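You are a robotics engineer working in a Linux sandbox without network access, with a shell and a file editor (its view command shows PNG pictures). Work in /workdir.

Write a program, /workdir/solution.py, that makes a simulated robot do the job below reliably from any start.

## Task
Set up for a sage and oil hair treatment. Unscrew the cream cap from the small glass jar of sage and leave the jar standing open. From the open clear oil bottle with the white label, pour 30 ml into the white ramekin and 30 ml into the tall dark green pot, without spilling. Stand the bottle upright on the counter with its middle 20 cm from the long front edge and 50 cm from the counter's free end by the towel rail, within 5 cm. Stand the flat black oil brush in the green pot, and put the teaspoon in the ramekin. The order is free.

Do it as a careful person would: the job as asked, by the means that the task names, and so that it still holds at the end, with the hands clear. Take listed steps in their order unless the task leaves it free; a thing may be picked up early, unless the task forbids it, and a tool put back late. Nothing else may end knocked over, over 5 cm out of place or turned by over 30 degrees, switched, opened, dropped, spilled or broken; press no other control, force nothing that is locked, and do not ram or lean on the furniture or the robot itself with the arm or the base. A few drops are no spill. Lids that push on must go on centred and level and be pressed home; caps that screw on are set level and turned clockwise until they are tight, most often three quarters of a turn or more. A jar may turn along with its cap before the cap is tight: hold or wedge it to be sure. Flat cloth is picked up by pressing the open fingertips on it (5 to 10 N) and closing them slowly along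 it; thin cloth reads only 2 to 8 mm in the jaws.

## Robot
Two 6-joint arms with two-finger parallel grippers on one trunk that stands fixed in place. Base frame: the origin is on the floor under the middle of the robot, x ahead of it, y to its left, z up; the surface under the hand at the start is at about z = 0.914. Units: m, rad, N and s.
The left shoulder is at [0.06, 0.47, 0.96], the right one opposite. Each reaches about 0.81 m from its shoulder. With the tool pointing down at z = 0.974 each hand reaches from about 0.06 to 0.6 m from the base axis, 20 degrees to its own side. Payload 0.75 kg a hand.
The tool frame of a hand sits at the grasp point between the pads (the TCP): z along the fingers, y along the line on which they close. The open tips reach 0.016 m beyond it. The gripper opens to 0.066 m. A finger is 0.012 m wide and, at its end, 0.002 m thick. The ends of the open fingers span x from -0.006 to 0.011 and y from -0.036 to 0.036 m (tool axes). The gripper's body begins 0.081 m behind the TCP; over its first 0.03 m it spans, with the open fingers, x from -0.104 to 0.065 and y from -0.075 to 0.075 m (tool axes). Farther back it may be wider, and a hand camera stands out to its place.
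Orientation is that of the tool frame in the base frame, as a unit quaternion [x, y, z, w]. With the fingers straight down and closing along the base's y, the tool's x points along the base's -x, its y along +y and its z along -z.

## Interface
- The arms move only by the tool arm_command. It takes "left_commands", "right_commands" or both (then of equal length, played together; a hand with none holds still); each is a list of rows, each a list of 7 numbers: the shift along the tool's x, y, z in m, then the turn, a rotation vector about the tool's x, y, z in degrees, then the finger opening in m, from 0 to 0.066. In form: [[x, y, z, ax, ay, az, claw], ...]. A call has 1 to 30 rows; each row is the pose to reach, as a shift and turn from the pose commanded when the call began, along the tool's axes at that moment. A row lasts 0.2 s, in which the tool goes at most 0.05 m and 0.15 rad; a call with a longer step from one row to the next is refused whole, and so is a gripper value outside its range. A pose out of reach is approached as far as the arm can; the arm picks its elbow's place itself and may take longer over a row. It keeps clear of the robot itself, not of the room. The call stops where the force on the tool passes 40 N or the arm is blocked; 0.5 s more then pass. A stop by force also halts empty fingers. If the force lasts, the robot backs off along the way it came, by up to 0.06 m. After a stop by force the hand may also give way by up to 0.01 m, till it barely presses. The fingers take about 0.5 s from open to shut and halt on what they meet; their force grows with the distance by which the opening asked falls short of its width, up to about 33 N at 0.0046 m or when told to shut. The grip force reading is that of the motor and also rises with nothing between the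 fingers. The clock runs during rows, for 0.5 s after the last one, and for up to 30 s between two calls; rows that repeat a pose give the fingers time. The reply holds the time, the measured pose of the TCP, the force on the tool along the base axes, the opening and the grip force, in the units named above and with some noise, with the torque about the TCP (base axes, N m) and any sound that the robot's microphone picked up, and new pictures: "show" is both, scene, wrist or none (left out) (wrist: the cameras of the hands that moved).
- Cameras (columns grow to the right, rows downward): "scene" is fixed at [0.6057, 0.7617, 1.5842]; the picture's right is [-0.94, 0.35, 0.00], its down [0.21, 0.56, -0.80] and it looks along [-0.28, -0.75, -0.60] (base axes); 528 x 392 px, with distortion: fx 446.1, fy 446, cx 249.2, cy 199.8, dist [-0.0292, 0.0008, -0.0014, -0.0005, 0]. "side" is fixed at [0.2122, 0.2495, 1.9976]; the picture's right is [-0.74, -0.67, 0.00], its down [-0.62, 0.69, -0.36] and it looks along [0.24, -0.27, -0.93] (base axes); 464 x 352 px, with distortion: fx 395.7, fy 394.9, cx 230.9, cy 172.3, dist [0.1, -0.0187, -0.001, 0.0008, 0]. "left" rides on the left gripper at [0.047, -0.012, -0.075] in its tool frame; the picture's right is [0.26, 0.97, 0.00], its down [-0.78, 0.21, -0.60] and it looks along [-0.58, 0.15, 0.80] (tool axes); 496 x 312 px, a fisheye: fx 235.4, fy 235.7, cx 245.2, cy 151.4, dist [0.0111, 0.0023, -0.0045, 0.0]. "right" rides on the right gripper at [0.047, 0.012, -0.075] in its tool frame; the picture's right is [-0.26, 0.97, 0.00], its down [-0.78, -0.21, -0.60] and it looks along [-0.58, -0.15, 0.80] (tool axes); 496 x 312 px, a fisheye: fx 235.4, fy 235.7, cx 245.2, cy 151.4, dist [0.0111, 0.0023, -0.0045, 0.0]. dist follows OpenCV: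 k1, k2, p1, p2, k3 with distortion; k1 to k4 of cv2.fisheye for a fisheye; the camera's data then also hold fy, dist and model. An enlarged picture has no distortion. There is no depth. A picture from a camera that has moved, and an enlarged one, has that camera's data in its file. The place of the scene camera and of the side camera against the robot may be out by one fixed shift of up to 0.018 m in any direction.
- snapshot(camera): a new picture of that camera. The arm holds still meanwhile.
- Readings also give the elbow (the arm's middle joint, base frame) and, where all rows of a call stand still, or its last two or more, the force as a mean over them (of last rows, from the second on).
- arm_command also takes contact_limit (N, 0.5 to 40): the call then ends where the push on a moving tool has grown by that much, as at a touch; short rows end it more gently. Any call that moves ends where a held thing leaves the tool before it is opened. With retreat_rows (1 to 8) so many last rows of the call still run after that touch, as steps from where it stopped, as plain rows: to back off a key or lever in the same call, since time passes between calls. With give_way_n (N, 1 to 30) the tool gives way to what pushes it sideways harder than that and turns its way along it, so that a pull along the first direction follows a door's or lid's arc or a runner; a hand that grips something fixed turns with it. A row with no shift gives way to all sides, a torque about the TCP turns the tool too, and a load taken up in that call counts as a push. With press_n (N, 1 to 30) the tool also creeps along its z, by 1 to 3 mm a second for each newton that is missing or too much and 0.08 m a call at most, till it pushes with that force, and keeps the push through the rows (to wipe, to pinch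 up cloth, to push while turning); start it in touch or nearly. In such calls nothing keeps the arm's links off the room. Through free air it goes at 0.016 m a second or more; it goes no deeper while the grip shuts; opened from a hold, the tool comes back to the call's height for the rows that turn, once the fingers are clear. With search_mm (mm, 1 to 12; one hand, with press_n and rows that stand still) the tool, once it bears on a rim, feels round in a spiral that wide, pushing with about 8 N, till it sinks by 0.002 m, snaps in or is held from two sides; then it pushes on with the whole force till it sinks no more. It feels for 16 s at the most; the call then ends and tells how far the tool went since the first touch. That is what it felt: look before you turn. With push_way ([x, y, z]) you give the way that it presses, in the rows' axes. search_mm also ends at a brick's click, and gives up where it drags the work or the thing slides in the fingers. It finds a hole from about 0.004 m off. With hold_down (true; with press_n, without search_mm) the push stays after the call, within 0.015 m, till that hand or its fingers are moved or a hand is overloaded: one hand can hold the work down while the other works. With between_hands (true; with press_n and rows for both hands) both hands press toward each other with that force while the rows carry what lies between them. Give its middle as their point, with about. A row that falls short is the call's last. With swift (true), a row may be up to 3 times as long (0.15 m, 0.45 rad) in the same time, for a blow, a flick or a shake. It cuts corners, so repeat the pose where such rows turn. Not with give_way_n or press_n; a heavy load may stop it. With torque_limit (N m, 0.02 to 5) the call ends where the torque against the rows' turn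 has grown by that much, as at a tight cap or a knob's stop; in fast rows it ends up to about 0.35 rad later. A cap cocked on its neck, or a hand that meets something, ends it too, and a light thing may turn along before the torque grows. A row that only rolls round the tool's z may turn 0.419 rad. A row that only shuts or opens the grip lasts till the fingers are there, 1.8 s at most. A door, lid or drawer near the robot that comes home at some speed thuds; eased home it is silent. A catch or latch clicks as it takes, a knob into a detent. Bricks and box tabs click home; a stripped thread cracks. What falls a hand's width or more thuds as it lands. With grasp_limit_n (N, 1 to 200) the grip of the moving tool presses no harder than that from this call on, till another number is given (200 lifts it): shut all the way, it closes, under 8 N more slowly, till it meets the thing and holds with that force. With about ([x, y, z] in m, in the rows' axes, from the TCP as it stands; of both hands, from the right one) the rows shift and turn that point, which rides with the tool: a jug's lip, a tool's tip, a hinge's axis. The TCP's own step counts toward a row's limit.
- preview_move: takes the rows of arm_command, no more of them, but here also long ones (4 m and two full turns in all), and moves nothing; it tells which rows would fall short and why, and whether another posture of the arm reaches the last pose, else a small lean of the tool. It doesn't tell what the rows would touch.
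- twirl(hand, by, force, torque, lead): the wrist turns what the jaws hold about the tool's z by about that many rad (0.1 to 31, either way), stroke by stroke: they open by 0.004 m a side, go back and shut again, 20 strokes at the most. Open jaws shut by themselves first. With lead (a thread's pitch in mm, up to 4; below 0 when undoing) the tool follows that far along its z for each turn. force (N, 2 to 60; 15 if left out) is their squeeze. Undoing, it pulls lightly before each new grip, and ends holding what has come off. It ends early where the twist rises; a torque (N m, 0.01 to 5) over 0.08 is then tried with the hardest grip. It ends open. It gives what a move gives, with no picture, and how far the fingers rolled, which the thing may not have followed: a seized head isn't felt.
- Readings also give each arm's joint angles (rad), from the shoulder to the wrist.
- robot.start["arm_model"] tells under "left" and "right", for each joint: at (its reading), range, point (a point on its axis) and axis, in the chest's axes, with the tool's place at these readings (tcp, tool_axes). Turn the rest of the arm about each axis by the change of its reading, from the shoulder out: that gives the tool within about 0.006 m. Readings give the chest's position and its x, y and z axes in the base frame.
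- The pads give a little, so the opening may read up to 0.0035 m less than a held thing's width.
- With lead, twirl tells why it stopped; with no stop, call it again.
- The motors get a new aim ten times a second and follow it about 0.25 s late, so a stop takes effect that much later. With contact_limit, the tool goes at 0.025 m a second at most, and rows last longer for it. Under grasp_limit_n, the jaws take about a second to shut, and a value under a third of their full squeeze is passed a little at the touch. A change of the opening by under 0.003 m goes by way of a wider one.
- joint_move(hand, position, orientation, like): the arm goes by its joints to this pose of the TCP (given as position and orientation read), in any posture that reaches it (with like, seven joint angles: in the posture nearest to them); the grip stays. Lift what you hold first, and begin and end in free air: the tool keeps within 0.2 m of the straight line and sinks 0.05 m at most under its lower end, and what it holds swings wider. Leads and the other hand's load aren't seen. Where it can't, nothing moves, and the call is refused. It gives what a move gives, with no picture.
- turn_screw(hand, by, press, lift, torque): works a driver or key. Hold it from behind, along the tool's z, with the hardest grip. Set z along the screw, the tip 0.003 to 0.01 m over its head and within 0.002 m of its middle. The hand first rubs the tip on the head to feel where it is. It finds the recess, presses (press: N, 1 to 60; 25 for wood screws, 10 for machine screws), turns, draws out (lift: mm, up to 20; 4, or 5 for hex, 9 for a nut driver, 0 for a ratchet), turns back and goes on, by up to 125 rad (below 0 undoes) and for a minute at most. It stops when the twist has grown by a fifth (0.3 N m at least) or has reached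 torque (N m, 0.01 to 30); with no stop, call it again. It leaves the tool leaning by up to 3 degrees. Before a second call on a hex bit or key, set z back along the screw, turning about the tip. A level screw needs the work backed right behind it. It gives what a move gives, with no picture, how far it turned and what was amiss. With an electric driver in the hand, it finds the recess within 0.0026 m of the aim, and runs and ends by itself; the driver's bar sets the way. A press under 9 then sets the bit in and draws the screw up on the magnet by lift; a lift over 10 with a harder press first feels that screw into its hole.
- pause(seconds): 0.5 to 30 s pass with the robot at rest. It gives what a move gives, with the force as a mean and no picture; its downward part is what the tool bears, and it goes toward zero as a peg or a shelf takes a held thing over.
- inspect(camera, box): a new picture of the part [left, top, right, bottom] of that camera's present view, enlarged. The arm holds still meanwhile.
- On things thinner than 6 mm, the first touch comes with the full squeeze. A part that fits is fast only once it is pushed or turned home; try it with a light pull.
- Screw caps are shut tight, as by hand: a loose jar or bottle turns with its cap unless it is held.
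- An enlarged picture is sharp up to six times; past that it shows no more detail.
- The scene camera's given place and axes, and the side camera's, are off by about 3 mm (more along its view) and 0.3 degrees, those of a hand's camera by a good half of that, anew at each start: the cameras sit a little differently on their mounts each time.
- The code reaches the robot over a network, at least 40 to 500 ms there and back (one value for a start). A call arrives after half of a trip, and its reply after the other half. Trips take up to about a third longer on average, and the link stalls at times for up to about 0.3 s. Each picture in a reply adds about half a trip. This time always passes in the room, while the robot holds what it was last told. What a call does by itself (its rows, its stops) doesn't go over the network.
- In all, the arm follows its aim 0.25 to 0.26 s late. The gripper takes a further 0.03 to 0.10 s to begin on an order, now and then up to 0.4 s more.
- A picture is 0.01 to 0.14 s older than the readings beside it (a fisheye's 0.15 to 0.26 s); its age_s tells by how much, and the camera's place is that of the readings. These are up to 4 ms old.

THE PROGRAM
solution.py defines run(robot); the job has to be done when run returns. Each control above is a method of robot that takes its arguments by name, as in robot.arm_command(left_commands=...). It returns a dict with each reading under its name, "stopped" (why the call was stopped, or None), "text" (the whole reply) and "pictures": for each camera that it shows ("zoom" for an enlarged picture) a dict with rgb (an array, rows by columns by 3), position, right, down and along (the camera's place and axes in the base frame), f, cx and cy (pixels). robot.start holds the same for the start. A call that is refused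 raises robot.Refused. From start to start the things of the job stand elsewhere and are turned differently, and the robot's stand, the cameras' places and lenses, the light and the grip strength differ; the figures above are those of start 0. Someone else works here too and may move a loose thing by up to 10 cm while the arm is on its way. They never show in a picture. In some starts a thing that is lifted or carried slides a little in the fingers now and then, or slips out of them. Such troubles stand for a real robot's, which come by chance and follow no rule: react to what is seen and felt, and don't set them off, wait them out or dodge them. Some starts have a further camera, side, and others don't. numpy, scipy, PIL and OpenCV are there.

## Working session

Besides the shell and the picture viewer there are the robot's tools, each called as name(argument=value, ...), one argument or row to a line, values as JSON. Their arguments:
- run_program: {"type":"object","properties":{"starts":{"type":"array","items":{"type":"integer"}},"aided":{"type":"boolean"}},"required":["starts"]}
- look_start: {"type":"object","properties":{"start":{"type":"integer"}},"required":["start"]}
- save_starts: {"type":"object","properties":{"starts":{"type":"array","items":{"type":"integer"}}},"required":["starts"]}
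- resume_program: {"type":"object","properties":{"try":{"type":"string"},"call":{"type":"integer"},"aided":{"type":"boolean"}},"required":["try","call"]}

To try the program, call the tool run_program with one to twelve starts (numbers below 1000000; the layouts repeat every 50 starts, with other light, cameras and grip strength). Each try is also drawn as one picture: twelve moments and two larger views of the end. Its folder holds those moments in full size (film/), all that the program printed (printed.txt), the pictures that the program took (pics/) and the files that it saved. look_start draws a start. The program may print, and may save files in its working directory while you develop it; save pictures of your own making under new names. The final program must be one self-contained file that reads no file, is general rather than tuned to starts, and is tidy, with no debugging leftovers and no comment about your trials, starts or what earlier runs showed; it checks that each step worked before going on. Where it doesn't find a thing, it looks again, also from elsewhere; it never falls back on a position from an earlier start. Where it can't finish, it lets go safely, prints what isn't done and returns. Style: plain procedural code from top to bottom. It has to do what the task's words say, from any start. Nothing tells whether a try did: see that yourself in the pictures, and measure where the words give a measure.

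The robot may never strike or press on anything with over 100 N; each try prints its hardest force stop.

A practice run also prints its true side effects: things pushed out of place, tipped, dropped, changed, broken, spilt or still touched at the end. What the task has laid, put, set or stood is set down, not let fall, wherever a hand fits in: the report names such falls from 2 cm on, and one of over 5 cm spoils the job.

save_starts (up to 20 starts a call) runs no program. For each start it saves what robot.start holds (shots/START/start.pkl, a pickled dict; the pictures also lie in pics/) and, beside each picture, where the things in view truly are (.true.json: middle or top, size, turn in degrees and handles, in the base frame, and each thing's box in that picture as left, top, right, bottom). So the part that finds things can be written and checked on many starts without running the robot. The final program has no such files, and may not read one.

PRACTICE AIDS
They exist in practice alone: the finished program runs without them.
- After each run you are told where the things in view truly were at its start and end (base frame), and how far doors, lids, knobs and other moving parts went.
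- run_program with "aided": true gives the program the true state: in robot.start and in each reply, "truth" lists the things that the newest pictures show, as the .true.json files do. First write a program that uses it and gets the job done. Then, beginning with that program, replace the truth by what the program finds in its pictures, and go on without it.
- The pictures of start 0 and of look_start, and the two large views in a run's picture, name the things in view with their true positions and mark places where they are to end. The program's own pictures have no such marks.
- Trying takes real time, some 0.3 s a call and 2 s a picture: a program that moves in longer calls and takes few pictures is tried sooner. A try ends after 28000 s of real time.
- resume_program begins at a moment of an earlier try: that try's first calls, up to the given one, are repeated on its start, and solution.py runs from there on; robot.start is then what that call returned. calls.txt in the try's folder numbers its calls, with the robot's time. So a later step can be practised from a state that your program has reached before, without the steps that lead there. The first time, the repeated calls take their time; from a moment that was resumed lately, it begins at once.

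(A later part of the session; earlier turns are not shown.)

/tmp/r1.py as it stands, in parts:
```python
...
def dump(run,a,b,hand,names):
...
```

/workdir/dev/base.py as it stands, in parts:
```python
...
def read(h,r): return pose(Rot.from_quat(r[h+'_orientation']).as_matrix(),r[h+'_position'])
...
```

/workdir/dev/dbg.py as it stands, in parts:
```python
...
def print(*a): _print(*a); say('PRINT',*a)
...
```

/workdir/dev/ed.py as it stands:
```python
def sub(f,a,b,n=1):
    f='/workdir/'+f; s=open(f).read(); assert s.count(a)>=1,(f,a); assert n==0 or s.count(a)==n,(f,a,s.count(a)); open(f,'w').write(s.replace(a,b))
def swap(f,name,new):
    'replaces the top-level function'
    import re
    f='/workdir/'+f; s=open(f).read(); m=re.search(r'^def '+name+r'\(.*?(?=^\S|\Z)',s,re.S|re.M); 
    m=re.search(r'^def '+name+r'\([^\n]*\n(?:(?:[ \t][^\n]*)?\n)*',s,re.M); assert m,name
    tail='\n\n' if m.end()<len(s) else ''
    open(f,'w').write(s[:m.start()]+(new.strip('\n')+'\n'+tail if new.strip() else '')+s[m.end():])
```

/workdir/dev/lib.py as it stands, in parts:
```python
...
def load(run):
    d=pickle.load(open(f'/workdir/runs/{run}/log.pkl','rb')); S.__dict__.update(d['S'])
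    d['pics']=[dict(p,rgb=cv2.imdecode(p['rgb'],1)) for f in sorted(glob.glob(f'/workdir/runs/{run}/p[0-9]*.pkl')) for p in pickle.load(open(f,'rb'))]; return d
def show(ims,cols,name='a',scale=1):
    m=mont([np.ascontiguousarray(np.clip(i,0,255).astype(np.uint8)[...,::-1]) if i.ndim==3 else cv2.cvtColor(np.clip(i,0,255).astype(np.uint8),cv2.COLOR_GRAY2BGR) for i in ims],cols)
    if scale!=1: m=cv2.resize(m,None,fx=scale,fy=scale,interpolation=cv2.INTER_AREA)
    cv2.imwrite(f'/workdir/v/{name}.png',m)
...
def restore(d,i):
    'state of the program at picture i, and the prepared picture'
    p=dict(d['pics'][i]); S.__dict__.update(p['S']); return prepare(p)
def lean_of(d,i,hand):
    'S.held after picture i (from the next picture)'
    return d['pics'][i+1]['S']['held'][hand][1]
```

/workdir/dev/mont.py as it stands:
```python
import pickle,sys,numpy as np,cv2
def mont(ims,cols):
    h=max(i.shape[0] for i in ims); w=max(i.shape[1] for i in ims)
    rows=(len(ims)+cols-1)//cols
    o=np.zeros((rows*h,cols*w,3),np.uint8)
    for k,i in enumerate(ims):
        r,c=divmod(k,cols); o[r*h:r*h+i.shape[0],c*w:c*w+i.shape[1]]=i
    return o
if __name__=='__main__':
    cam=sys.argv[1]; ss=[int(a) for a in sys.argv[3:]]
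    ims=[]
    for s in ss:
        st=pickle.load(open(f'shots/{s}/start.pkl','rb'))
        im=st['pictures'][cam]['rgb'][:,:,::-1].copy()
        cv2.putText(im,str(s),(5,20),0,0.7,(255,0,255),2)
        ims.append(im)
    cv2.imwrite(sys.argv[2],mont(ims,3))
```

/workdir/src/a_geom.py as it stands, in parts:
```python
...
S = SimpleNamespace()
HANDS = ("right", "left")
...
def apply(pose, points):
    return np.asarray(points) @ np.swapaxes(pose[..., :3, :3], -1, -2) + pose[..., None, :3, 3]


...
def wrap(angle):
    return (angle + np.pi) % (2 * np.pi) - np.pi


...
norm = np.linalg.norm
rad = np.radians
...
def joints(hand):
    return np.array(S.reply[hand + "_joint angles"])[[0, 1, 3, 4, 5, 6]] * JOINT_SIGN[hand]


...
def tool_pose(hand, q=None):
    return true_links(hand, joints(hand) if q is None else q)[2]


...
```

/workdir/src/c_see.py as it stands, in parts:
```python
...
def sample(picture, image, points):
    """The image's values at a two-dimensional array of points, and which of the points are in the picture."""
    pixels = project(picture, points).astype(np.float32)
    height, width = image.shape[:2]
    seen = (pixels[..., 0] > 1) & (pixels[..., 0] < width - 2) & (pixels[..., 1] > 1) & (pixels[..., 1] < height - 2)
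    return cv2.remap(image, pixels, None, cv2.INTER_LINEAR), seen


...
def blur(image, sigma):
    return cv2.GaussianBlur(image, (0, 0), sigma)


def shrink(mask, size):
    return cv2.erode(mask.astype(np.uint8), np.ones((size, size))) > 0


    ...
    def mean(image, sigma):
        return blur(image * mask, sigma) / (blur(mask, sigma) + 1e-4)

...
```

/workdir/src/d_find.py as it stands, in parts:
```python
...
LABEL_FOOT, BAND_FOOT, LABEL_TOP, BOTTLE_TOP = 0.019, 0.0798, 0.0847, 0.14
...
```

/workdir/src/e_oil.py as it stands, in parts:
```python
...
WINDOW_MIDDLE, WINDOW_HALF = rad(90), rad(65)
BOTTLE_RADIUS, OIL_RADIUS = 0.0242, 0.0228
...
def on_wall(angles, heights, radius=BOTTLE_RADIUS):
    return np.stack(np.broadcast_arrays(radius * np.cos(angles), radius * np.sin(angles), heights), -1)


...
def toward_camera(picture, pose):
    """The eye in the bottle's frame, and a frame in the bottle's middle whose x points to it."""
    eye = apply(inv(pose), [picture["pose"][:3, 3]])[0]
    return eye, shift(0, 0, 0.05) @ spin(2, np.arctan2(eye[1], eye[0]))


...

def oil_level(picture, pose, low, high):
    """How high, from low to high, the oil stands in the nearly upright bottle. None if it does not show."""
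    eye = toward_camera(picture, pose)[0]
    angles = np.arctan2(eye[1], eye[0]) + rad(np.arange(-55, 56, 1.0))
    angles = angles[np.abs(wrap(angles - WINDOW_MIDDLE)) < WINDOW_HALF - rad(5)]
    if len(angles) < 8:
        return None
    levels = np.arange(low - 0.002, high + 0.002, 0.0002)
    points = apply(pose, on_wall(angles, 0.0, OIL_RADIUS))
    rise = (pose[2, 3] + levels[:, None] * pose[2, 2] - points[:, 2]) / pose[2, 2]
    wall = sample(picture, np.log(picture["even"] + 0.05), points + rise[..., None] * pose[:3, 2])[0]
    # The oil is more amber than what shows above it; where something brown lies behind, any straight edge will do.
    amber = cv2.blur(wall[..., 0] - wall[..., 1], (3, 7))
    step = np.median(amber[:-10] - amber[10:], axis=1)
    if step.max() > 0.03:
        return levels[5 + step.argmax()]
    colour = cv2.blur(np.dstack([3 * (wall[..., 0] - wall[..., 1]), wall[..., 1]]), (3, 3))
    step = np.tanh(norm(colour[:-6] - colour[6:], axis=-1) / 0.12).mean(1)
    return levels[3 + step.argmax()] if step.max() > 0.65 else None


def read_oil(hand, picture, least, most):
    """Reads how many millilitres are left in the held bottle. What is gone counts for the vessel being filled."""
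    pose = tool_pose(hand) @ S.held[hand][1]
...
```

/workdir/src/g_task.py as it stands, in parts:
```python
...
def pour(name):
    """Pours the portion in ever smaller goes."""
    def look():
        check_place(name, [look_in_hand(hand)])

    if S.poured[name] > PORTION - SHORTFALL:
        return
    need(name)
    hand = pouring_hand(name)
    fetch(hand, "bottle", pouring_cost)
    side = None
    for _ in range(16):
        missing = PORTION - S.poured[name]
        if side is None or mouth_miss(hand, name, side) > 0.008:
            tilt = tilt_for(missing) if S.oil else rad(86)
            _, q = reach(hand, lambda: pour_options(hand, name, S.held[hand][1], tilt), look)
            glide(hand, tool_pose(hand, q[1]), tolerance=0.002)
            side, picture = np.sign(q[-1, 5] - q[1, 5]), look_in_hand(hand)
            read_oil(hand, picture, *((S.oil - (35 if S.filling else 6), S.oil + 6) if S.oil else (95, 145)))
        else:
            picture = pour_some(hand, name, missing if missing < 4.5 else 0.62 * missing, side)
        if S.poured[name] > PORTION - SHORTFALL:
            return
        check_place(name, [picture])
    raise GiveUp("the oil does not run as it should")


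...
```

```bash
cd /workdir; cp -r src dev/src_bak7; cat > dev/mklev.py <<'EOF'
exec(open('/workdir/dev/lib.py').read())
import re
out=[]
for run in sorted(os.listdir('/workdir/runs')):
    if run[:3]<'012' or not os.path.exists(f'/workdir/runs/{run}/log.pkl'): continue
    if 'LEVEL' not in open(f'/workdir/runs/{run}/trace.txt').read(): continue
    d=load(run)
    for l in open(f'/workdir/runs/{run}/trace.txt'):
        m=re.match(r'\[\d+ p(\d+) t\d+\] LEVEL (\S+) (\S+) (\S+) window (\S+)',l)
        if not m: continue
        i=int(m[1]); p=restore(d,i); h=p['camera']
        if h not in HANDS or i+1>=len(d['pics']) or h not in d['pics'][i+1]['S']['held']: continue
        pose=tool_pose(h)@lean_of(d,i,h)
        out.append(dict(run=run,i=i,old=eval(m[2]),low=float(m[3]),high=float(m[4]),win=float(m[5]),pose=pose,p={k:(v.astype(np.float16) if k=='even' else v) for k,v in p.items() if k in('even','pose','f','fy','cx','cy','dist','model')}))
pickle.dump(out,open('/workdir/dev/lev.pkl','wb')); print(len(out))
EOF
time python dev/mklev.py; sed -n 1,80p src/d_find.py
```

```text
216


# ---------------------------------------------------------------- the things and how they look

PALE, GREEN, DARK, SOLID = range(4)
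LABEL_FOOT, BAND_FOOT, LABEL_TOP, BOTTLE_TOP = 0.019, 0.0798, 0.0847, 0.14
JAR_TOP, CAP_HEIGHT = 0.099, 0.016

# Round things, as cylinders: radius, foot, top, colour of the foot, of the wall and of the top (None: no clear edge).
ROUND = {
    "ramekin": [(0.045, 0.038, 0.046, None, PALE, PALE), (0.0425, 0.002, 0.036, SOLID, SOLID, None)],
    "pot": [(0.033, 0.0, 0.1, DARK, DARK, GREEN)],
    "jar": [(0.023, JAR_TOP - CAP_HEIGHT, JAR_TOP, None, SOLID, PALE), (0.0187, 0.004, 0.07, None, SOLID, None)],
    "open jar": [(0.0187, 0.004, 0.071, None, SOLID, SOLID)],
    "cap": [(0.023, 0.0, CAP_HEIGHT, None, SOLID, PALE)],
    "bottle": [(0.0235, LABEL_FOOT, 0.082, None, SOLID, SOLID)],
}
HEIGHT = {"ramekin": 0.046, "pot": 0.1, "jar": JAR_TOP, "open jar": 0.094, "cap": CAP_HEIGHT, "bottle": BOTTLE_TOP}

CLEAR = {"ramekin": 0.55, "pot": 0.4, "jar": 0.5, "open jar": 0.5, "cap": 0.5, "bottle": 0.5, "brush": 0.5, "spoon": 0.45}
WIDTH = {"bottle": 0.046, "jar": 0.044, "open jar": 0.038, "cap": 0.044, "brush": 0.009, "spoon": 0.005}

# Flat things, as stations along their length: x, half width, height, colour up to the next station.
FLAT = {
    "brush": np.array([(-0.1, 0, 0.005, DARK), (-0.1, 0.0055, 0.005, DARK), (0.045, 0.0055, 0.005, DARK),
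                       (0.045, 0.0178, 0.005, DARK), (0.075, 0.0178, 0.005, SOLID), (0.1, 0.0175, 0.005, SOLID),
                       (0.1, 0, 0.005, SOLID)]),
    "spoon": np.array([(x, width, z, SOLID) for x, width, z in (
        (-0.07, 0, 0.002), (-0.066, 0.0047, 0.002), (-0.045, 0.0043, 0.005), (0.015, 0.002, 0.013),
        (0.023, 0.004, 0.011), (0.031, 0.0115, 0.01), (0.044, 0.0145, 0.009), (0.057, 0.012, 0.009),
        (0.066, 0.007, 0.009), (0.07, 0, 0.009))]),
}

# How they rest in their vessels: the x that lies on the rim, possible slopes in degrees, how far the end may slide.
RESTING = {"brush": (-0.003, (64, 68, 72, 76, 80), 0.085), "spoon": (-0.012, (14, 20, 26, 32), 0.03)}
LEANING_CLEAR = {"brush": 0.6, "spoon": 0.45}


def body_balls(name):
    """Balls (x, y, z, radius in the thing's frame) that cover it."""
    if name in FLAT:
        x, width, z, _ = FLAT[name].T
        along = np.linspace(x[0] + 0.008, x[-1] - 0.008, 12)
        return np.c_[along, 0 * along, np.interp(along, x, z), np.interp(along, x, width) + 0.003]
    radius, height = ROUND[name][0][0], HEIGHT[name]
    ball = min(radius, 0.7 * height)
    balls = [(0, 0, z, ball) for z in np.linspace(0.6 * ball, height - 0.6 * ball, int(1.5 * height / ball))]
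    if name == "bottle":
        return np.array(balls[:-2] + [(0, 0, 0.1, radius), (0, 0, height - 0.008, 0.013)])
    rim = [(*spin(2, a)[:2, 0] * (radius - 0.008), z, 0.01) for a in np.arange(12) * np.pi / 6 for z in (0.008, height - 0.008)]
    return np.array(balls + rim * (ball < radius))


def placed_balls(name, pose):
    balls = body_balls(name)
    return np.c_[apply(pose, balls[:, :3]), balls[:, 3]]


def posts(name):
    """Upright cylinders (x, y, radius, height over the counter) that cover the thing where it is."""
    pose = S.place[name]
    if name in ROUND:
        return [(*pose[:2, 3], ROUND[name][0][0], HEIGHT[name])]
    return [(x, y, radius, z - COUNTER + min(radius, 0.006)) for x, y, z, radius in placed_balls(name, pose)]


def outline(name, eye):
    """Points on the thing's outline as seen from the eye, their outward normals and the colour inside them."""
    lines = []
    if name in FLAT:
        for side in (1, -1):
            corners = FLAT[name][:, :3] * [1, side, 1]
            for a, b, colour in zip(corners, corners[1:], FLAT[name][:, 3]):
                lines.append((np.linspace(a, b, int(norm(b - a) / 0.005) + 2), np.cross(UP * side, b - a), colour))
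    for radius, foot, top, foot_colour, wall_colour, top_colour in ROUND.get(name, ()):
        facing = np.arctan2(eye[1], eye[0])
        half = np.arccos(min(radius / (norm(eye[:2]) + 1e-9), 1))
        for z, colour, way in ((foot, foot_colour, -1), (top, top_colour, 1)):
            first, last = (half, 2 * np.pi - half) if way * (eye[2] - z) > 0 else (-half, half)
            if colour is not None and last > first:
real	0m21.096s
user	0m19.220s
sys	0m1.382s
```

```bash
cd /workdir; cat > dev/lv5.py <<'EOF'
exec(open('/workdir/dev/lib.py').read())
L=pickle.load(open('dev/lev.pkl','rb'))
def strip(e,low,high):
    p=dict(e['p']); p['even']=p['even'].astype(np.float32); pose=e['pose']
    eye=toward_camera(p,pose)[0]
    angles=np.arctan2(eye[1],eye[0])+rad(np.arange(-55,56,1.0))
    angles=angles[np.abs(wrap(angles-WINDOW_MIDDLE))<WINDOW_HALF-rad(5)]
    levels=np.arange(low,high,0.0002)
    points=apply(pose,on_wall(angles,0.0,OIL_RADIUS))
    rise=(pose[2,3]+levels[:,None]*pose[2,2]-points[:,2])/pose[2,2]
    return levels,sample(p,np.log(p['even']+0.05),points+rise[...,None]*pose[:3,2])[0]
if __name__=='__main__':
    sel=[e for e in L if e['run']=='017_start253'][2:8]+[e for e in L if e['run']=='017_start260'][2:6]+[e for e in L if e['run']=='017_start256'][2:4]
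    rows=[[],[],[],[]]
    for e in sel:
        lv,w=strip(e,e['old']-.014,e['old']+.014); w=w[::-1]
        w=np.pad(w,((0,0),(0,105-w.shape[1]),(0,0)),constant_values=-1)
        rows[0].append((np.exp(w)-.05)*170/np.percentile(np.exp(w),80))
        for r,f in zip(rows[1:],((w[...,0]-w[...,1])*500+100,(w[...,1]-w[...,2])*200,(w[...,1]+1.5)*130)): r.append(np.dstack([f]*3))
    show(sum(rows,[]),len(sel))
EOF
python dev/lv5.py
```

```text
(no output)
```

View /workdir/v/a.png

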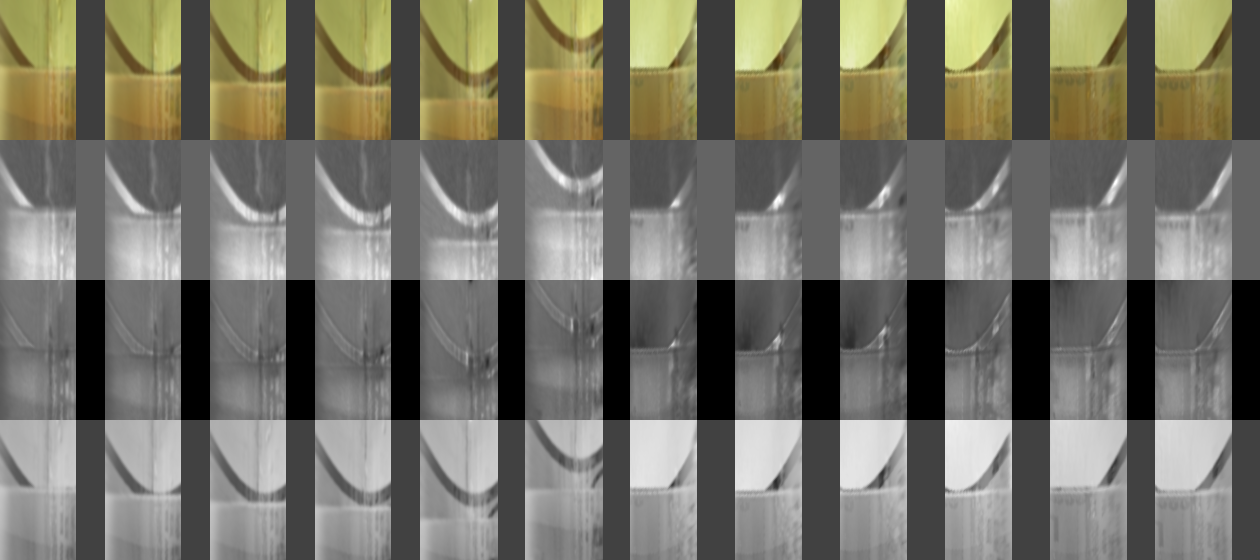

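```bash
cd /workdir; cat > dev/lv6.py <<'EOF'
exec(open('/workdir/dev/lib.py').read())
L=pickle.load(open('dev/lev.pkl','rb'))
def strip(e,low,high):
    p=dict(e['p']); p['even']=p['even'].astype(np.float32); pose=e['pose']
    eye=toward_camera(p,pose)[0]
    angles=np.arctan2(eye[1],eye[0])+rad(np.arange(-55,56,1.0))
    angles=angles[np.abs(wrap(angles-WINDOW_MIDDLE))<WINDOW_HALF-rad(5)]
    levels=np.arange(low,high,0.0002)
    points=apply(pose,on_wall(angles,0.0,OIL_RADIUS))
    rise=(pose[2,3]+levels[:,None]*pose[2,2]-points[:,2])/pose[2,2]
    wall=sample(p,np.log(p['even']+0.05),points+rise[...,None]*pose[:3,2])[0]
    near=on_wall(angles,rise,OIL_RADIUS); ray=near-eye
    far=near-2*ray*((near[...,:2]*ray[...,:2]).sum(-1)/(ray[...,:2]**2).sum(-1))[...,None]
    return levels,wall,far
for e in L:
    c=e['old'] or (e['low']+e['high'])/2
    e['lv'],e['w'],e['far']=strip(e,c-.016,c+.016); del e['p']
pickle.dump(L,open('dev/strips.pkl','wb'))
sel=[e for e in L if e['run']=='017_start253'][2:8]+[e for e in L if e['run']=='017_start260'][2:6]+[e for e in L if e['run']=='017_start256'][2:4]
sel+=L[::9]
ims=[]
for e in sel:
    w=e['w']; im=(np.exp(w)-.05)*170/np.percentile(np.exp(w),80); far=e['far']
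    m=(np.abs(far[...,2]-(BAND_FOOT+LABEL_TOP)/2)<.0045)&(np.abs(wrap(np.arctan2(far[...,1],far[...,0])-WINDOW_MIDDLE))>WINDOW_HALF)
    im[m^shrink(m,3)]=(0,255,255)
    ims.append(np.pad(im[::-1],((0,0),(0,111-w.shape[1]),(0,0))))
show(ims,12)
EOF
python dev/lv6.py
```

```text
(no output)
```

View /workdir/v/a.png

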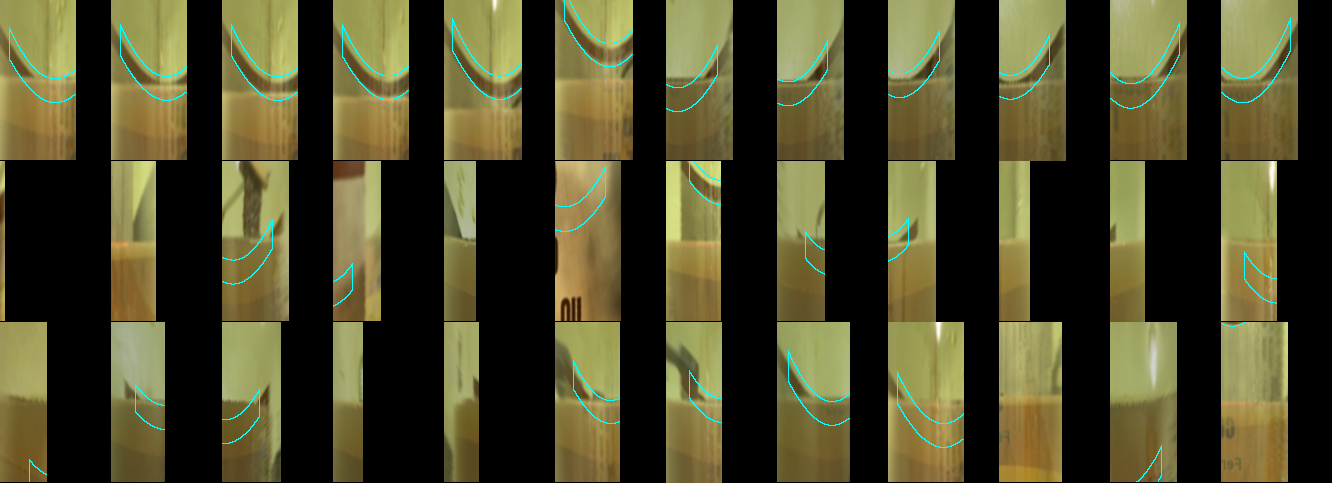

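```bash
cd /workdir; cat > dev/lv7.py <<'EOF'
exec(open('/workdir/dev/lib.py').read())
L=[e for e in pickle.load(open('dev/strips.pkl','rb')) if e['w'].shape[1]>=8]
def score(e,kb=.6,ka=.5,k=3):
    wall,far=e['w'],e['far']
    colour=cv2.blur(np.dstack([3*(wall[...,0]-wall[...,1]),wall[...,1]]),(3,3))
    step=colour[:-2*k]-colour[2*k:]
    s=(1-ka)*np.tanh(norm(step,axis=-1)/.12)+ka*np.tanh(step[...,0]/.09)
    band=np.abs(far[k:-k,:,2]-LABEL_TOP+.0005)<.004
    return e['lv'][k:-k],(s*np.where(band,kb,1)).mean(1)
if __name__=='__main__':
  for kb,ka,k in ((1,0,3),(1,.5,3),(.6,0,3),(.6,.3,3),(.6,.5,3),(.6,.3,4),(.8,.3,3),(.6,.3,2)):
    bad=[];mar=[]
    for n,e in enumerate(L):
        lv,s=score(e,kb,ka,k); b=s.argmax(); far=np.abs(lv-lv[b])>.0015
        m=s[b]-s[far].max(); mar.append(m)
        if e['old'] and abs(lv[b]-e['old'])>.0007: bad.append((n,round((lv[b]-e['old'])*1e3,1),round(float(s[b]),2),round(float(m),2)))
    print(kb,ka,k,'margin pct',np.percentile(mar,[5,10,25,50]).round(2),len(bad)); 
    if (kb,ka,k)==(.6,.3,3):
        print(bad); ims=[]
        for n,*_ in bad:
            e=L[n]; w=e['w']; im=(np.exp(w)-.05)*170/np.percentile(np.exp(w),80); lv,s=score(e,kb,ka,k)
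            im=np.ascontiguousarray(np.pad(im,((0,0),(8,119-8-w.shape[1]),(0,0)))); im[80,:8]=(255,0,0); im[k+s.argmax(),8+w.shape[1]:]=(0,255,255)
            im=np.ascontiguousarray(im[::-1].clip(0,255).astype(np.uint8)); cv2.putText(im,f"{n} {e['run'][1:3]}/{e['run'][9:]} {s.max():.2f}",(2,12),0,.38,(0,0,255)); ims.append(im)
        show(ims,11)
EOF
python dev/lv7.py
```

```text
1 0 3 margin pct [0.03 0.07 0.16 0.24] 26
1 0.5 3 margin pct [0.08 0.12 0.23 0.32] 23
0.6 0 3 margin pct [0.02 0.06 0.16 0.24] 30
0.6 0.3 3 margin pct [0.09 0.11 0.18 0.28] 27
[(2, np.float64(-0.8), 0.85, 0.19), (51, np.float64(-1.0), 0.78, 0.18), (52, np.float64(-1.0), 0.8, 0.18), (57, np.float64(2.6), 1.0, 0.14), (63, np.float64(-0.8), 0.81, 0.18), (71, np.float64(-0.8), 0.81, 0.24), (77, np.float64(0.8), 0.9, 0.08), (91, np.float64(-0.8), 0.92, 0.41), (102, np.float64(-1.0), 0.74, 0.12), (127, np.float64(-1.4), 0.88, 0.22), (136, np.float64(-1.0), 0.88, 0.29), (137, np.float64(-0.8), 0.87, 0.36), (138, np.float64(-1.0), 0.84, 0.33), (152, np.float64(-0.8), 0.74, 0.13), (168, np.float64(0.8), 0.87, 0.05), (172, np.float64(-0.8), 0.73, 0.15), (181, np.float64(-2.0), 0.64, 0.1), (182, np.float64(-3.2), 0.8, 0.33), (183, np.float64(-4.0), 0.86, 0.38), (184, np.float64(-6.0), 0.94, 0.46), (191, np.float64(0.8), 0.69, 0.11), (192, np.float64(-1.2), 0.68, 0.11), (200, np.float64(-1.2), 0.68, 0.14), (201, np.float64(-0.8), 0.7, 0.11), (202, np.float64(-1.0), 0.72, 0.16), (210, np.float64(-0.8), 0.83, 0.19), (211, np.float64(-0.8), 0.92, 0.26)]
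0.6 0.5 3 margin pct [0.07 0.12 0.2  0.31] 24
0.6 0.3 4 margin pct [0.05 0.07 0.11 0.2 ] 34
0.8 0.3 3 margin pct [0.08 0.1  0.17 0.3 ] 25
0.6 0.3 2 margin pct [0.1  0.13 0.23 0.35] 24
```

View /workdir/v/a.png

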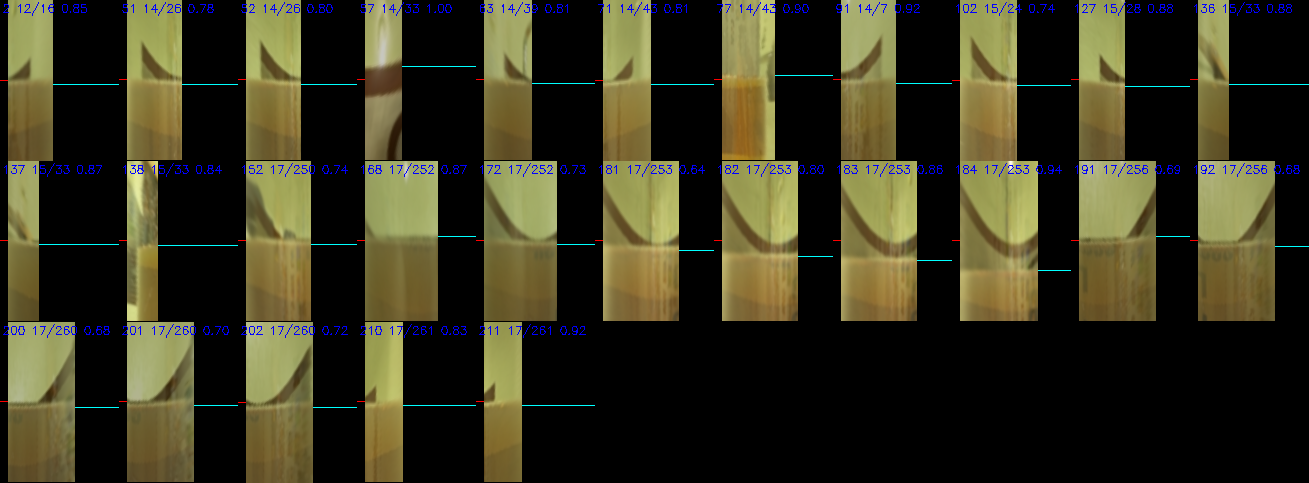

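```bash
cd /workdir; cat > dev/lv8.py <<'EOF'
exec(open('/workdir/dev/lv7.py').read().split("if __name__")[0])
ims=[]
for n in [int(a) for a in sys.argv[1:]]:
    e=L[n]; w=e['w']; im=(np.exp(w)-.05)*200/np.percentile(np.exp(w),80); lv,s=score(e,.6,.3,3)
    am=np.dstack([(w[...,0]-w[...,1])*600+100]*3)
    im=np.concatenate([im,am],1)
    im=np.ascontiguousarray(np.pad(im,((0,0),(6,6),(0,0)))); im[80,:6]=(255,0,0); im[3+s.argmax(),-6:]=(0,255,255)
    im=cv2.resize(im[55:105][::-1].clip(0,255).astype(np.uint8),(260,200),interpolation=cv2.INTER_NEAREST); cv2.putText(im,f"{n}",(12,12),0,.38,(0,0,255)); ims.append(im)
show(ims,5)
EOF
python dev/lv8.py 178 179 180 181 182 191 192 193 194 195 199 200 201 202 203 168 169 172 152 51
```

```text
(no output)
```

View /workdir/v/a.png

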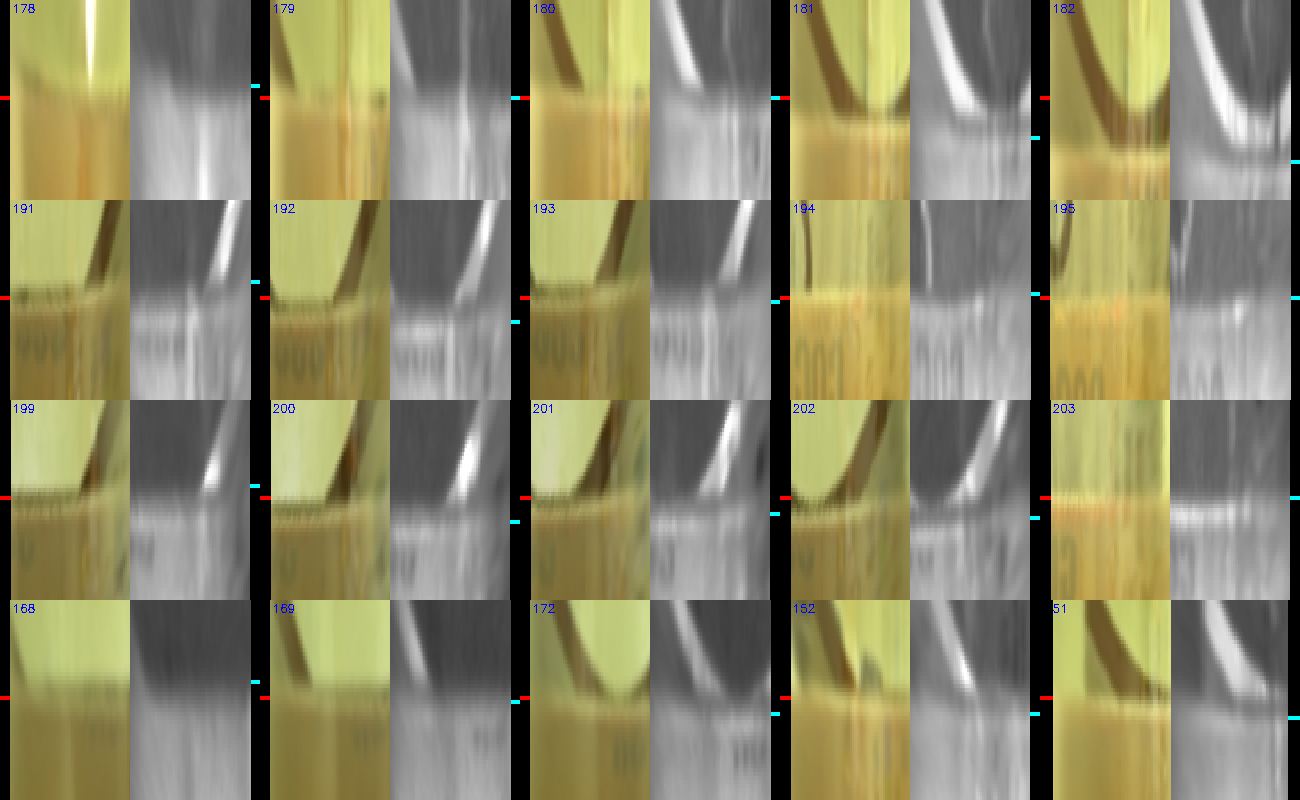

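```bash
cd /workdir; cat > dev/lv7.py <<'EOF'
exec(open('/workdir/dev/lib.py').read())
L=[e for e in pickle.load(open('dev/strips.pkl','rb')) if e['w'].shape[1]>=8]
def score(e,kb=.6,ka=.5,k=2,sg=3.5,sc=.12):
    wall,far=e['w'],e['far']
    colour=cv2.blur(np.dstack([3*(wall[...,0]-wall[...,1]),wall[...,1]]),(3,3))
    step=colour[:-2*k]-colour[2*k:]
    s=(1-ka)*np.tanh(norm(step,axis=-1)/sc)+ka*np.tanh(step[...,0]/sc/.75)
    band=np.abs(far[k:-k,:,2]-LABEL_TOP+.0005)<.004
    return e['lv'][k:-k],blur((s*np.where(band,kb,1)).mean(1)[:,None],sg)[:,0]
if __name__=='__main__':
  TR={181:-1.3,182:-2.8,183:-3.7,184:-5.8,191:-.2,192:-.6,193:-.1,199:-.3,200:-.7,201:-.5,202:-.7,172:-.5,152:-.3,51:-.5,52:-.5}
  for kb,ka,k,sg,sc in ((1,.3,2,3,.12),(.6,.3,2,3,.12),(.6,.3,2,4,.12),(.6,.3,2,2,.12),(.6,.5,2,3,.12),(.6,.3,2,3,.08),(.6,.3,1,3,.05),(.6,.3,1,2.5,.08),(.4,.3,2,3,.12),(.6,.3,3,3,.12),(.6,0,2,3,.12),(.6,.3,2,3,.2)):
    dd=[];mar=[];mx=[]
    for n,e in enumerate(L):
        lv,s=score(e,kb,ka,k,sg,sc); b=s.argmax(); far=np.abs(lv-lv[b])>.002
        mar.append(1-s[far].max()/s[b]); mx.append(s[b]); dd.append((lv[b]-e['old'])*1e3-TR.get(n,0) if e['old'] else np.nan)
    dd=np.array(dd); print(kb,ka,k,sg,sc,'margin',np.percentile(mar,[2,5,10,25,50]).round(2),'max',np.percentile(mx,[2,5,10,50]).round(2),'d',np.nanpercentile(dd,[2,10,50,90,98]).round(1),[(n,round(float(d),1)) for n,d in enumerate(dd) if abs(d)>.9])
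EOF
python dev/lv7.py
```

```text
1 0.3 2 3 0.12 margin [0.12 0.18 0.27 0.37 0.49] max [0.39 0.45 0.6  0.76] d [-0.6 -0.2 -0.   0.2  0.6] [(38, -15.6), (57, 2.4)]
0.6 0.3 2 3 0.12 margin [0.12 0.18 0.27 0.4  0.51] max [0.36 0.42 0.52 0.71] d [-0.6 -0.2 -0.   0.4  0.6] [(38, -15.6), (57, 2.4)]
0.6 0.3 2 4 0.12 margin [0.1  0.15 0.23 0.36 0.48] max [0.34 0.39 0.47 0.66] d [-0.6 -0.2 -0.   0.3  0.6] [(38, -15.6), (57, 2.2)]
0.6 0.3 2 2 0.12 margin [0.17 0.2  0.33 0.43 0.54] max [0.38 0.44 0.55 0.77] d [-0.6 -0.4 -0.   0.4  0.6] [(38, -15.6), (57, 2.4), (127, -1.0)]
0.6 0.5 2 3 0.12 margin [0.1  0.18 0.27 0.41 0.51] max [0.29 0.38 0.49 0.7 ] d [-0.6 -0.4 -0.   0.2  0.4] [(38, -15.6), (57, 2.4), (127, -1.0)]
0.6 0.3 2 3 0.08 margin [0.07 0.14 0.17 0.3  0.41] max [0.42 0.47 0.59 0.8 ] d [-0.6 -0.4 -0.   0.2  0.6] [(38, -15.6), (57, 2.4), (127, -1.0)]
0.6 0.3 1 3 0.05 margin [0.09 0.15 0.22 0.35 0.48] max [0.38 0.43 0.56 0.76] d [-0.6 -0.2 -0.   0.2  0.6] [(38, -15.8), (57, 2.4)]
0.6 0.3 1 2.5 0.08 margin [0.12 0.22 0.35 0.47 0.57] max [0.33 0.39 0.48 0.67] d [-0.6 -0.2 -0.   0.3  0.6] [(38, -15.8), (57, 2.4)]
0.4 0.3 2 3 0.12 margin [0.11 0.17 0.27 0.38 0.5 ] max [0.33 0.38 0.46 0.7 ] d [-0.6 -0.2 -0.   0.4  0.6] [(38, -15.6), (57, 2.4)]
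0.6 0.3 3 3 0.12 margin [0.08 0.16 0.19 0.3  0.41] max [0.42 0.47 0.58 0.8 ] d [-0.6 -0.4 -0.   0.4  0.6] [(38, -15.4), (57, 2.4), (127, -1.0)]
0.6 0 2 3 0.12 margin [0.05 0.09 0.2  0.34 0.46] max [0.48 0.56 0.62 0.75] d [-0.6 -0.4 -0.   0.4  0.8] [(15, -14.6), (18, 1.0), (19, 1.0), (20, 1.4), (38, -15.6), (57, 2.4)]
0.6 0.3 2 3 0.2 margin [0.13 0.23 0.34 0.49 0.58] max [0.29 0.34 0.4  0.56] d [-0.4 -0.2 -0.   0.4  0.6] [(38, -15.6), (57, 2.4)]
```

```bash
cd /workdir; cat > dev/lv9.py <<'EOF'
exec(open('/workdir/dev/lv7.py').read().split("if __name__")[0])
for kb in (1,.6):
    out=[]
    for n,e in enumerate(L):
        lv,s=score(e,kb,.3,1,2.5,.08); b=s.argmax(); far=np.abs(lv-lv[b])>.002
        out.append((1-s[far].max()/s[b],n,s[b],e['w'].shape[1],(lv[far][s[far].argmax()]-lv[b])*1e3))
    print(kb,[(n,round(float(m),2),round(float(s),2),w,round(float(d),1)) for m,n,s,w,d in sorted(out)[:14]]); print([(n,round(float(m),2),round(float(s),2),round(float(d),1)) for m,n,s,w,d in out[180:186]])
    print('lowest',[(n,round(float(s),2)) for m,n,s,w,d in sorted(out,key=lambda o:o[2])[:14]]); print('second best pct',np.percentile([s*(1-m) for m,n,s,w,d in out],[10,50,90,99]).round(2))
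sel=[o[1] for o in sorted(out)[:11]]+[o[1] for o in sorted(out,key=lambda o:o[2])[:11]]; ims=[]
for n in sel:
    e=L[n]; w=e['w']; im=(np.exp(w)-.05)*170/np.percentile(np.exp(w),80); lv,s=score(e,.6,.3,1,2.5,.08)
    im=np.ascontiguousarray(np.pad(im,((0,0),(8,119-8-w.shape[1]),(0,0)))); im[80,:8]=(255,0,0); im[1+s.argmax(),8+w.shape[1]:]=(0,255,255)
    im=np.ascontiguousarray(im[::-1].clip(0,255).astype(np.uint8)); cv2.putText(im,f"{n} {e['run'][1:3]}/{e['run'][9:]} {s.max():.2f}",(2,12),0,.38,(0,0,255)); ims.append(im)
show(ims,11)
EOF
python dev/lv9.py
```

```text
1 [(26, 0.04, 0.32, 48, 2.4), (38, 0.08, 0.69, 32, 15.4), (27, 0.09, 0.31, 47, 7.6), (12, 0.09, 0.43, 17, 25.6), (13, 0.12, 0.43, 18, 24.8), (76, 0.12, 0.62, 53, -2.2), (45, 0.17, 0.37, 66, -6.2), (46, 0.18, 0.37, 66, -6.4), (77, 0.19, 0.66, 53, -2.2), (8, 0.22, 0.78, 45, -2.8), (105, 0.22, 0.59, 56, -2.6), (182, 0.22, 0.61, 76, 3.0), (123, 0.23, 0.77, 38, -15.4), (114, 0.24, 0.77, 44, -15.8)]
[(180, 0.66, 0.68, -4.8), (181, 0.4, 0.61, 2.2), (182, 0.22, 0.61, 3.0), (183, 0.29, 0.64, 3.8), (184, 0.31, 0.69, 5.8), (185, 0.33, 0.69, 7.0)]
lowest [(42, 0.29), (27, 0.31), (26, 0.32), (44, 0.35), (28, 0.36), (41, 0.36), (43, 0.37), (45, 0.37), (46, 0.37), (30, 0.41), (100, 0.41), (29, 0.42), (13, 0.43), (12, 0.43)]
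second best pct [0.19 0.32 0.46 0.59]
0.6 [(26, 0.01, 0.26, 48, 22.0), (27, 0.05, 0.27, 47, -23.0), (38, 0.08, 0.69, 32, 15.4), (12, 0.09, 0.43, 17, 25.6), (13, 0.12, 0.43, 18, 24.8), (76, 0.12, 0.62, 53, -2.2), (28, 0.15, 0.29, 44, 14.0), (45, 0.17, 0.37, 66, -6.2), (46, 0.18, 0.37, 66, -6.4), (77, 0.19, 0.66, 53, -2.2), (8, 0.22, 0.78, 45, -2.8), (105, 0.22, 0.59, 56, -2.6), (123, 0.23, 0.77, 38, -15.4), (114, 0.24, 0.77, 44, -15.8)]
[(180, 0.52, 0.48, -4.8), (181, 0.46, 0.48, 2.2), (182, 0.49, 0.6, 3.0), (183, 0.54, 0.64, 3.8), (184, 0.55, 0.69, 5.8), (185, 0.56, 0.69, 7.0)]
lowest [(26, 0.26), (27, 0.27), (28, 0.29), (42, 0.29), (100, 0.33), (44, 0.35), (126, 0.35), (41, 0.36), (43, 0.37), (45, 0.37), (46, 0.37), (99, 0.4), (141, 0.4), (30, 0.41)]
second best pct [0.18 0.27 0.43 0.59]
```

View /workdir/v/a.png

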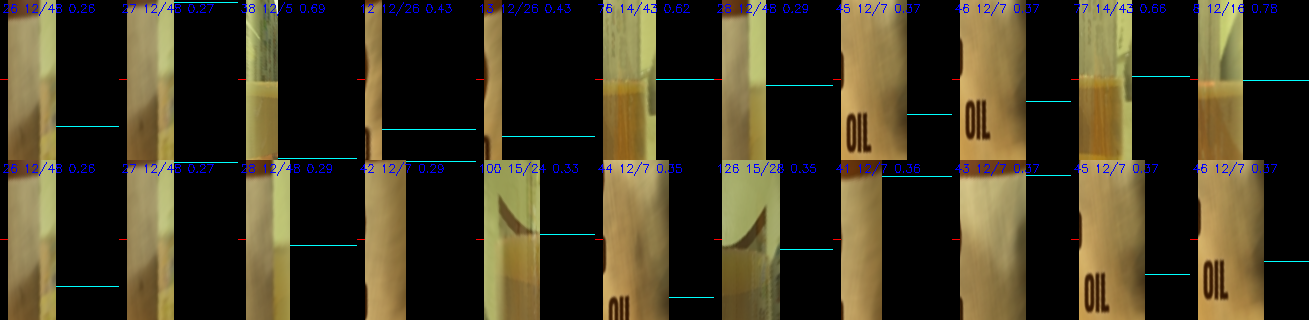

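```bash
cd /workdir; python - <<'EOF'
exec(open('/workdir/dev/ed.py').read())
swap('src/e_oil.py','oil_level','''def oil_level(picture, pose, low, high):
    """How high, from low to high, the oil stands in the nearly upright bottle. None if it does not show.

    The level is an edge right across the label's gap, more amber below. The far side's brown band counts less.
    """
    eye = toward_camera(picture, pose)[0]
    angles = np.arctan2(eye[1], eye[0]) + rad(np.arange(-55, 56, 1.0))
    angles = angles[np.abs(wrap(angles - WINDOW_MIDDLE)) < WINDOW_HALF - rad(5)]
    if len(angles) < 8:
        return None
    levels = np.arange(low - 0.001, high + 0.001, 0.0002)
    foot = apply(pose, on_wall(angles, 0.0, OIL_RADIUS))
    near = on_wall(angles, levels[:, None] + (pose[2, 3] - foot[:, 2]) / pose[2, 2], OIL_RADIUS)
    ray = near - eye
    far_height = near[..., 2] - 2 * ray[..., 2] * (near * ray)[..., :2].sum(-1) / (ray ** 2)[..., :2].sum(-1)
    wall = sample(picture, np.log(picture["even"] + 0.05), apply(pose, near))[0]
    colour = cv2.blur(np.dstack([3 * (wall[..., 0] - wall[..., 1]), wall[..., 1]]), (3, 3))
    step = -np.gradient(colour, axis=0)
    edge = 0.7 * np.tanh(norm(step, axis=-1) / 0.04) + 0.3 * np.tanh(step[..., 0] / 0.03)
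    score = blur(edge * np.where(np.abs(far_height - LABEL_TOP) < 0.004, 0.7, 1), 2.5).mean(1)
    best = (score + 6 * levels).argmax()
    return levels[best] if score[best] > 0.3 else None
''')
sub('src/g_task.py','missing if missing < 4.5 else 0.62 * missing','0.6 * (missing + 1)')
EOF
cat > dev/lv10.py <<'EOF'
exec(open('/workdir/dev/lib.py').read())
L=pickle.load(open('dev/lev.pkl','rb')); dd=[]
for n,e in enumerate(L):
    p=dict(e['p']); p['even']=p['even'].astype(np.float32)
    r=oil_level(p,e['pose'],e['low'],e['high'])
    if e['run'][:3]>'012':
        if r and e['old']: dd.append((r-e['old'])*1e3)
        if not r or not e['old'] or abs(r-e['old'])>.0007: print(n,e['run'],e['i'],e['old'],r and round(r,4),e['win'])
print(np.percentile(dd,[5,25,50,75,95]))
EOF
python dev/lv10.py; grep -n -E "^\[(17[5-9]|18[0-9]|19[0-9]|20[0-3]) " runs/017_start260/trace.txt | grep -v "   fit" | cut -c1-420
```

```text
58 014_start33 87 0.0843 0.0813 69.2
59 014_start33 89 None 0.0816 70.1
101 015_start24 50 None 0.0597 69.0
127 015_start28 37 None 0.0587 47.7
128 015_start28 57 0.0609 0.0601 78.2
139 015_start33 50 0.0438 0.043 74.2
182 017_start253 39 0.062 0.0604 47.8
183 017_start253 42 0.0619 0.0587 47.5
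184 017_start253 45 0.0617 0.0579 47.5
185 017_start253 48 0.0611 0.0551 45.4
193 017_start256 40 0.0599 0.0591 29.6
201 017_start260 49 0.061 0.0602 58.7
[-0.76 -0.2  -0.   -0.    0.4 ]
195:[175 p69 t280] check_place pot d[-0.1, -0.1, 0.0] r[0.0, 0.0, 0.0] true[3, -1, 0] yaw12 tilt0/0
196:[180 p69 t294] TIP left 2.98 90.22 91.02 0.5
198:[181 p70 t294] in_hand left bottle d[-0.0, -0.0, 0.0] r[-0.0, 0.0, -0.0] gap 0.043 true[1, 6, 3] yaw3 tilt1/0
199:[181 p70 t294] LEVEL 0.0408 0.0346 0.0445 window 58.7
201:[181 p70 t294] POURED pot want 3.0 got 4.0 sum 31.0 left 58.5 e -0.38 miss 1.7
202:[181 p70 t294] ===== stand the bottle at its place
203:[184 p72 t299] REPLY arm_command left hand out of reach, approached as far as the arm can: row 17 (row 17: the arm is stretched; short by 0.014 m and 0.07 rad)
208:[187 p73 t303] in_hand left bottle d[0.4, -0.5, -0.2] r[0.4, -0.4, -0.4] gap 0.043 true[3, 3, 2] yaw3 tilt1/1
209:[189 p75 t303] reach left [[-53, 58, 33, -15, 19, 12], [-53, 59, 37, -19, 14, 16]]
210:[190 p75 t305] REPLY arm_command stopped in row 1 (left hand): the force on the tool passed its limit at 40 N (the readings are from after the stop); the commanded pose is now the measured one
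```

```bash
cd /workdir; cat > dev/t1.py <<'EOF'
exec(open('/workdir/dev/lib.py').read())
d=load(sys.argv[1]); h=sys.argv[2]
for n in range(int(sys.argv[3]),int(sys.argv[4])):
    l=d['log'][n]; r=l['r']
    if l['control']=='arm_command':
        S.reply=r; rows=l['args'].get(h+'_commands')
        print(n,len(rows or []),np.degrees(joints(h)).round(1),'F',r[h+'_contact_force'],'pos',r[h+'_position'],r['stopped'] and r['stopped'][:50], 'oor' if 'out of reach' in r['text'] else '')
EOF
python dev/t1.py 017_start260 left 180 200; grep -h "REPLY" runs/01[3-7]*/trace.txt | cut -c1-260 | sed 's/^\[[^]]*\]//' | sort | uniq -c | sort -rn | head -40; grep -h "hardest" -r runs/017_start260/*.txt | head
```

```text
183 24 [-53.8  56.2  37.1 -49.4   0.4  45.4] F [4.4, -0.8, -7.7] pos [0.5201, -0.1613, 1.0483] None oor
184 12 [-53.   57.6  32.  -16.   20.6  13.3] F [-24.9, 24.4, -3.1] pos [0.5092, -0.159, 1.0068] None 
185 1 [-53.   59.3  31.4 -15.8  20.4  13. ] F [-23.3, 24.0, -2.1] pos [0.5105, -0.1602, 0.9892] None 
189 1 [-53.2  59.4  33.6 -15.9  19.   12.9] F [6.7, -7.7, 1.3] pos [0.5088, -0.1604, 0.9734] stopped in row 1 (left hand): the force on the too 
190 4 [-53.2  59.2  32.5 -15.   19.   12.4] F [-0.9, -0.5, -9.9] pos [0.5109, -0.1607, 0.9855] None 
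191 1 [-53.2  58.5  33.1 -15.1  19.1  12.6] F [25.2, -29.2, -5.0] pos [0.5098, -0.1598, 0.9897] None 
192 1 [-53.2  58.3  33.  -13.5  19.   11.1] F [0.3, 0.5, -9.6] pos [0.5114, -0.1589, 0.9921] None 
193 1 [-53.2  58.4  32.7 -15.9  18.9  13. ] F [16.0, -15.9, 0.9] pos [0.5094, -0.1609, 0.9949] None 
194 1 [-53.2  58.4  34.2 -15.8  18.4  13.2] F [17.3, -17.4, -0.6] pos [0.5088, -0.1596, 0.9827] None 
195 1 [-53.2  58.3  32.3 -14.4  19.5  11.9] F [-14.1, 15.7, -4.8] pos [0.5101, -0.16, 0.9975] None 
196 1 [-53.2  58.4  32.6 -14.9  19.4  12.2] F [11.5, -13.8, 1.8] pos [0.5096, -0.1599, 0.9943] None 
197 7 [-53.2  58.5  35.7 -17.9  15.7  15.3] F [8.8, -7.1, 2.0] pos [0.5099, -0.1603, 0.9782] None 
198 1 [-53.3  58.6  36.  -16.8  15.5  14.2] F [-16.5, 15.6, 0.8] pos [0.5108, -0.1594, 0.9751] None 
199 1 [-53.3  59.2  35.1 -15.9  15.8  13.4] F [-22.3, 24.4, -1.0] pos [0.511, -0.1605, 0.9736] None 
      2  REPLY arm_command stopped in row 7 (left hand): the force on the tool changed by as much as was asked; the commanded pose now lies on the row's line, as far along as the tool got
      2  REPLY arm_command stopped in row 1 (right hand): the force on the tool changed by as much as was asked; the commanded pose now lies on the row's line, as far along as the tool got
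      2  REPLY arm_command stopped in row 1 (left hand): the force on the tool passed its limit at 40 N (the readings are from after the stop); the commanded pose is now the measured one
      2  REPLY arm_command stopped in row 1 (left hand): the force on the tool changed by as much as was asked; the commanded pose now lies on the row's line, as far along as the tool got
      1  REPLY arm_command stopped in row 8 (left hand): the force on the tool changed by as much as was asked; the commanded pose now lies on the row's line, as far along as the tool got
      1  REPLY arm_command stopped in row 6 (left hand): the force on the tool changed by as much as was asked; the commanded pose now lies on the row's line, as far along as the tool got
      1  REPLY arm_command stopped in row 5 (right hand): the force on the tool changed by as much as was asked; the commanded pose now lies on the row's line, as far along as the tool got
      1  REPLY arm_command stopped in row 3 (right hand): the held thing left the tool; the commanded pose is now the measured one
      1  REPLY arm_command stopped in row 3 (right hand): the force on the tool changed by as much as was asked; the commanded pose now lies on the row's line, as far along as the tool got
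      1  REPLY arm_command stopped in row 3 (left hand): the force on the tool changed by as much as was asked; the commanded pose now lies on the row's line, as far along as the tool got
      1  REPLY arm_command right hand out of reach, approached as far as the arm can: row 12 (row 12: the arm can't take that pose from this posture; short by 0.015 m and 0.07 rad)
      1  REPLY arm_command left hand out of reach, approached as far as the arm can: row 23 (row 23: the arm can't take that pose from this posture; short by 0.015 m and 0.087 rad)
      1  REPLY arm_command left hand out of reach, approached as far as the arm can: row 18 (row 18: the arm can't take that pose from this posture; short by 0.008 m and 0.052 rad)
      1  REPLY arm_command left hand out of reach, approached as far as the arm can: row 17 (row 17: the arm is stretched; short by 0.014 m and 0.07 rad)
```

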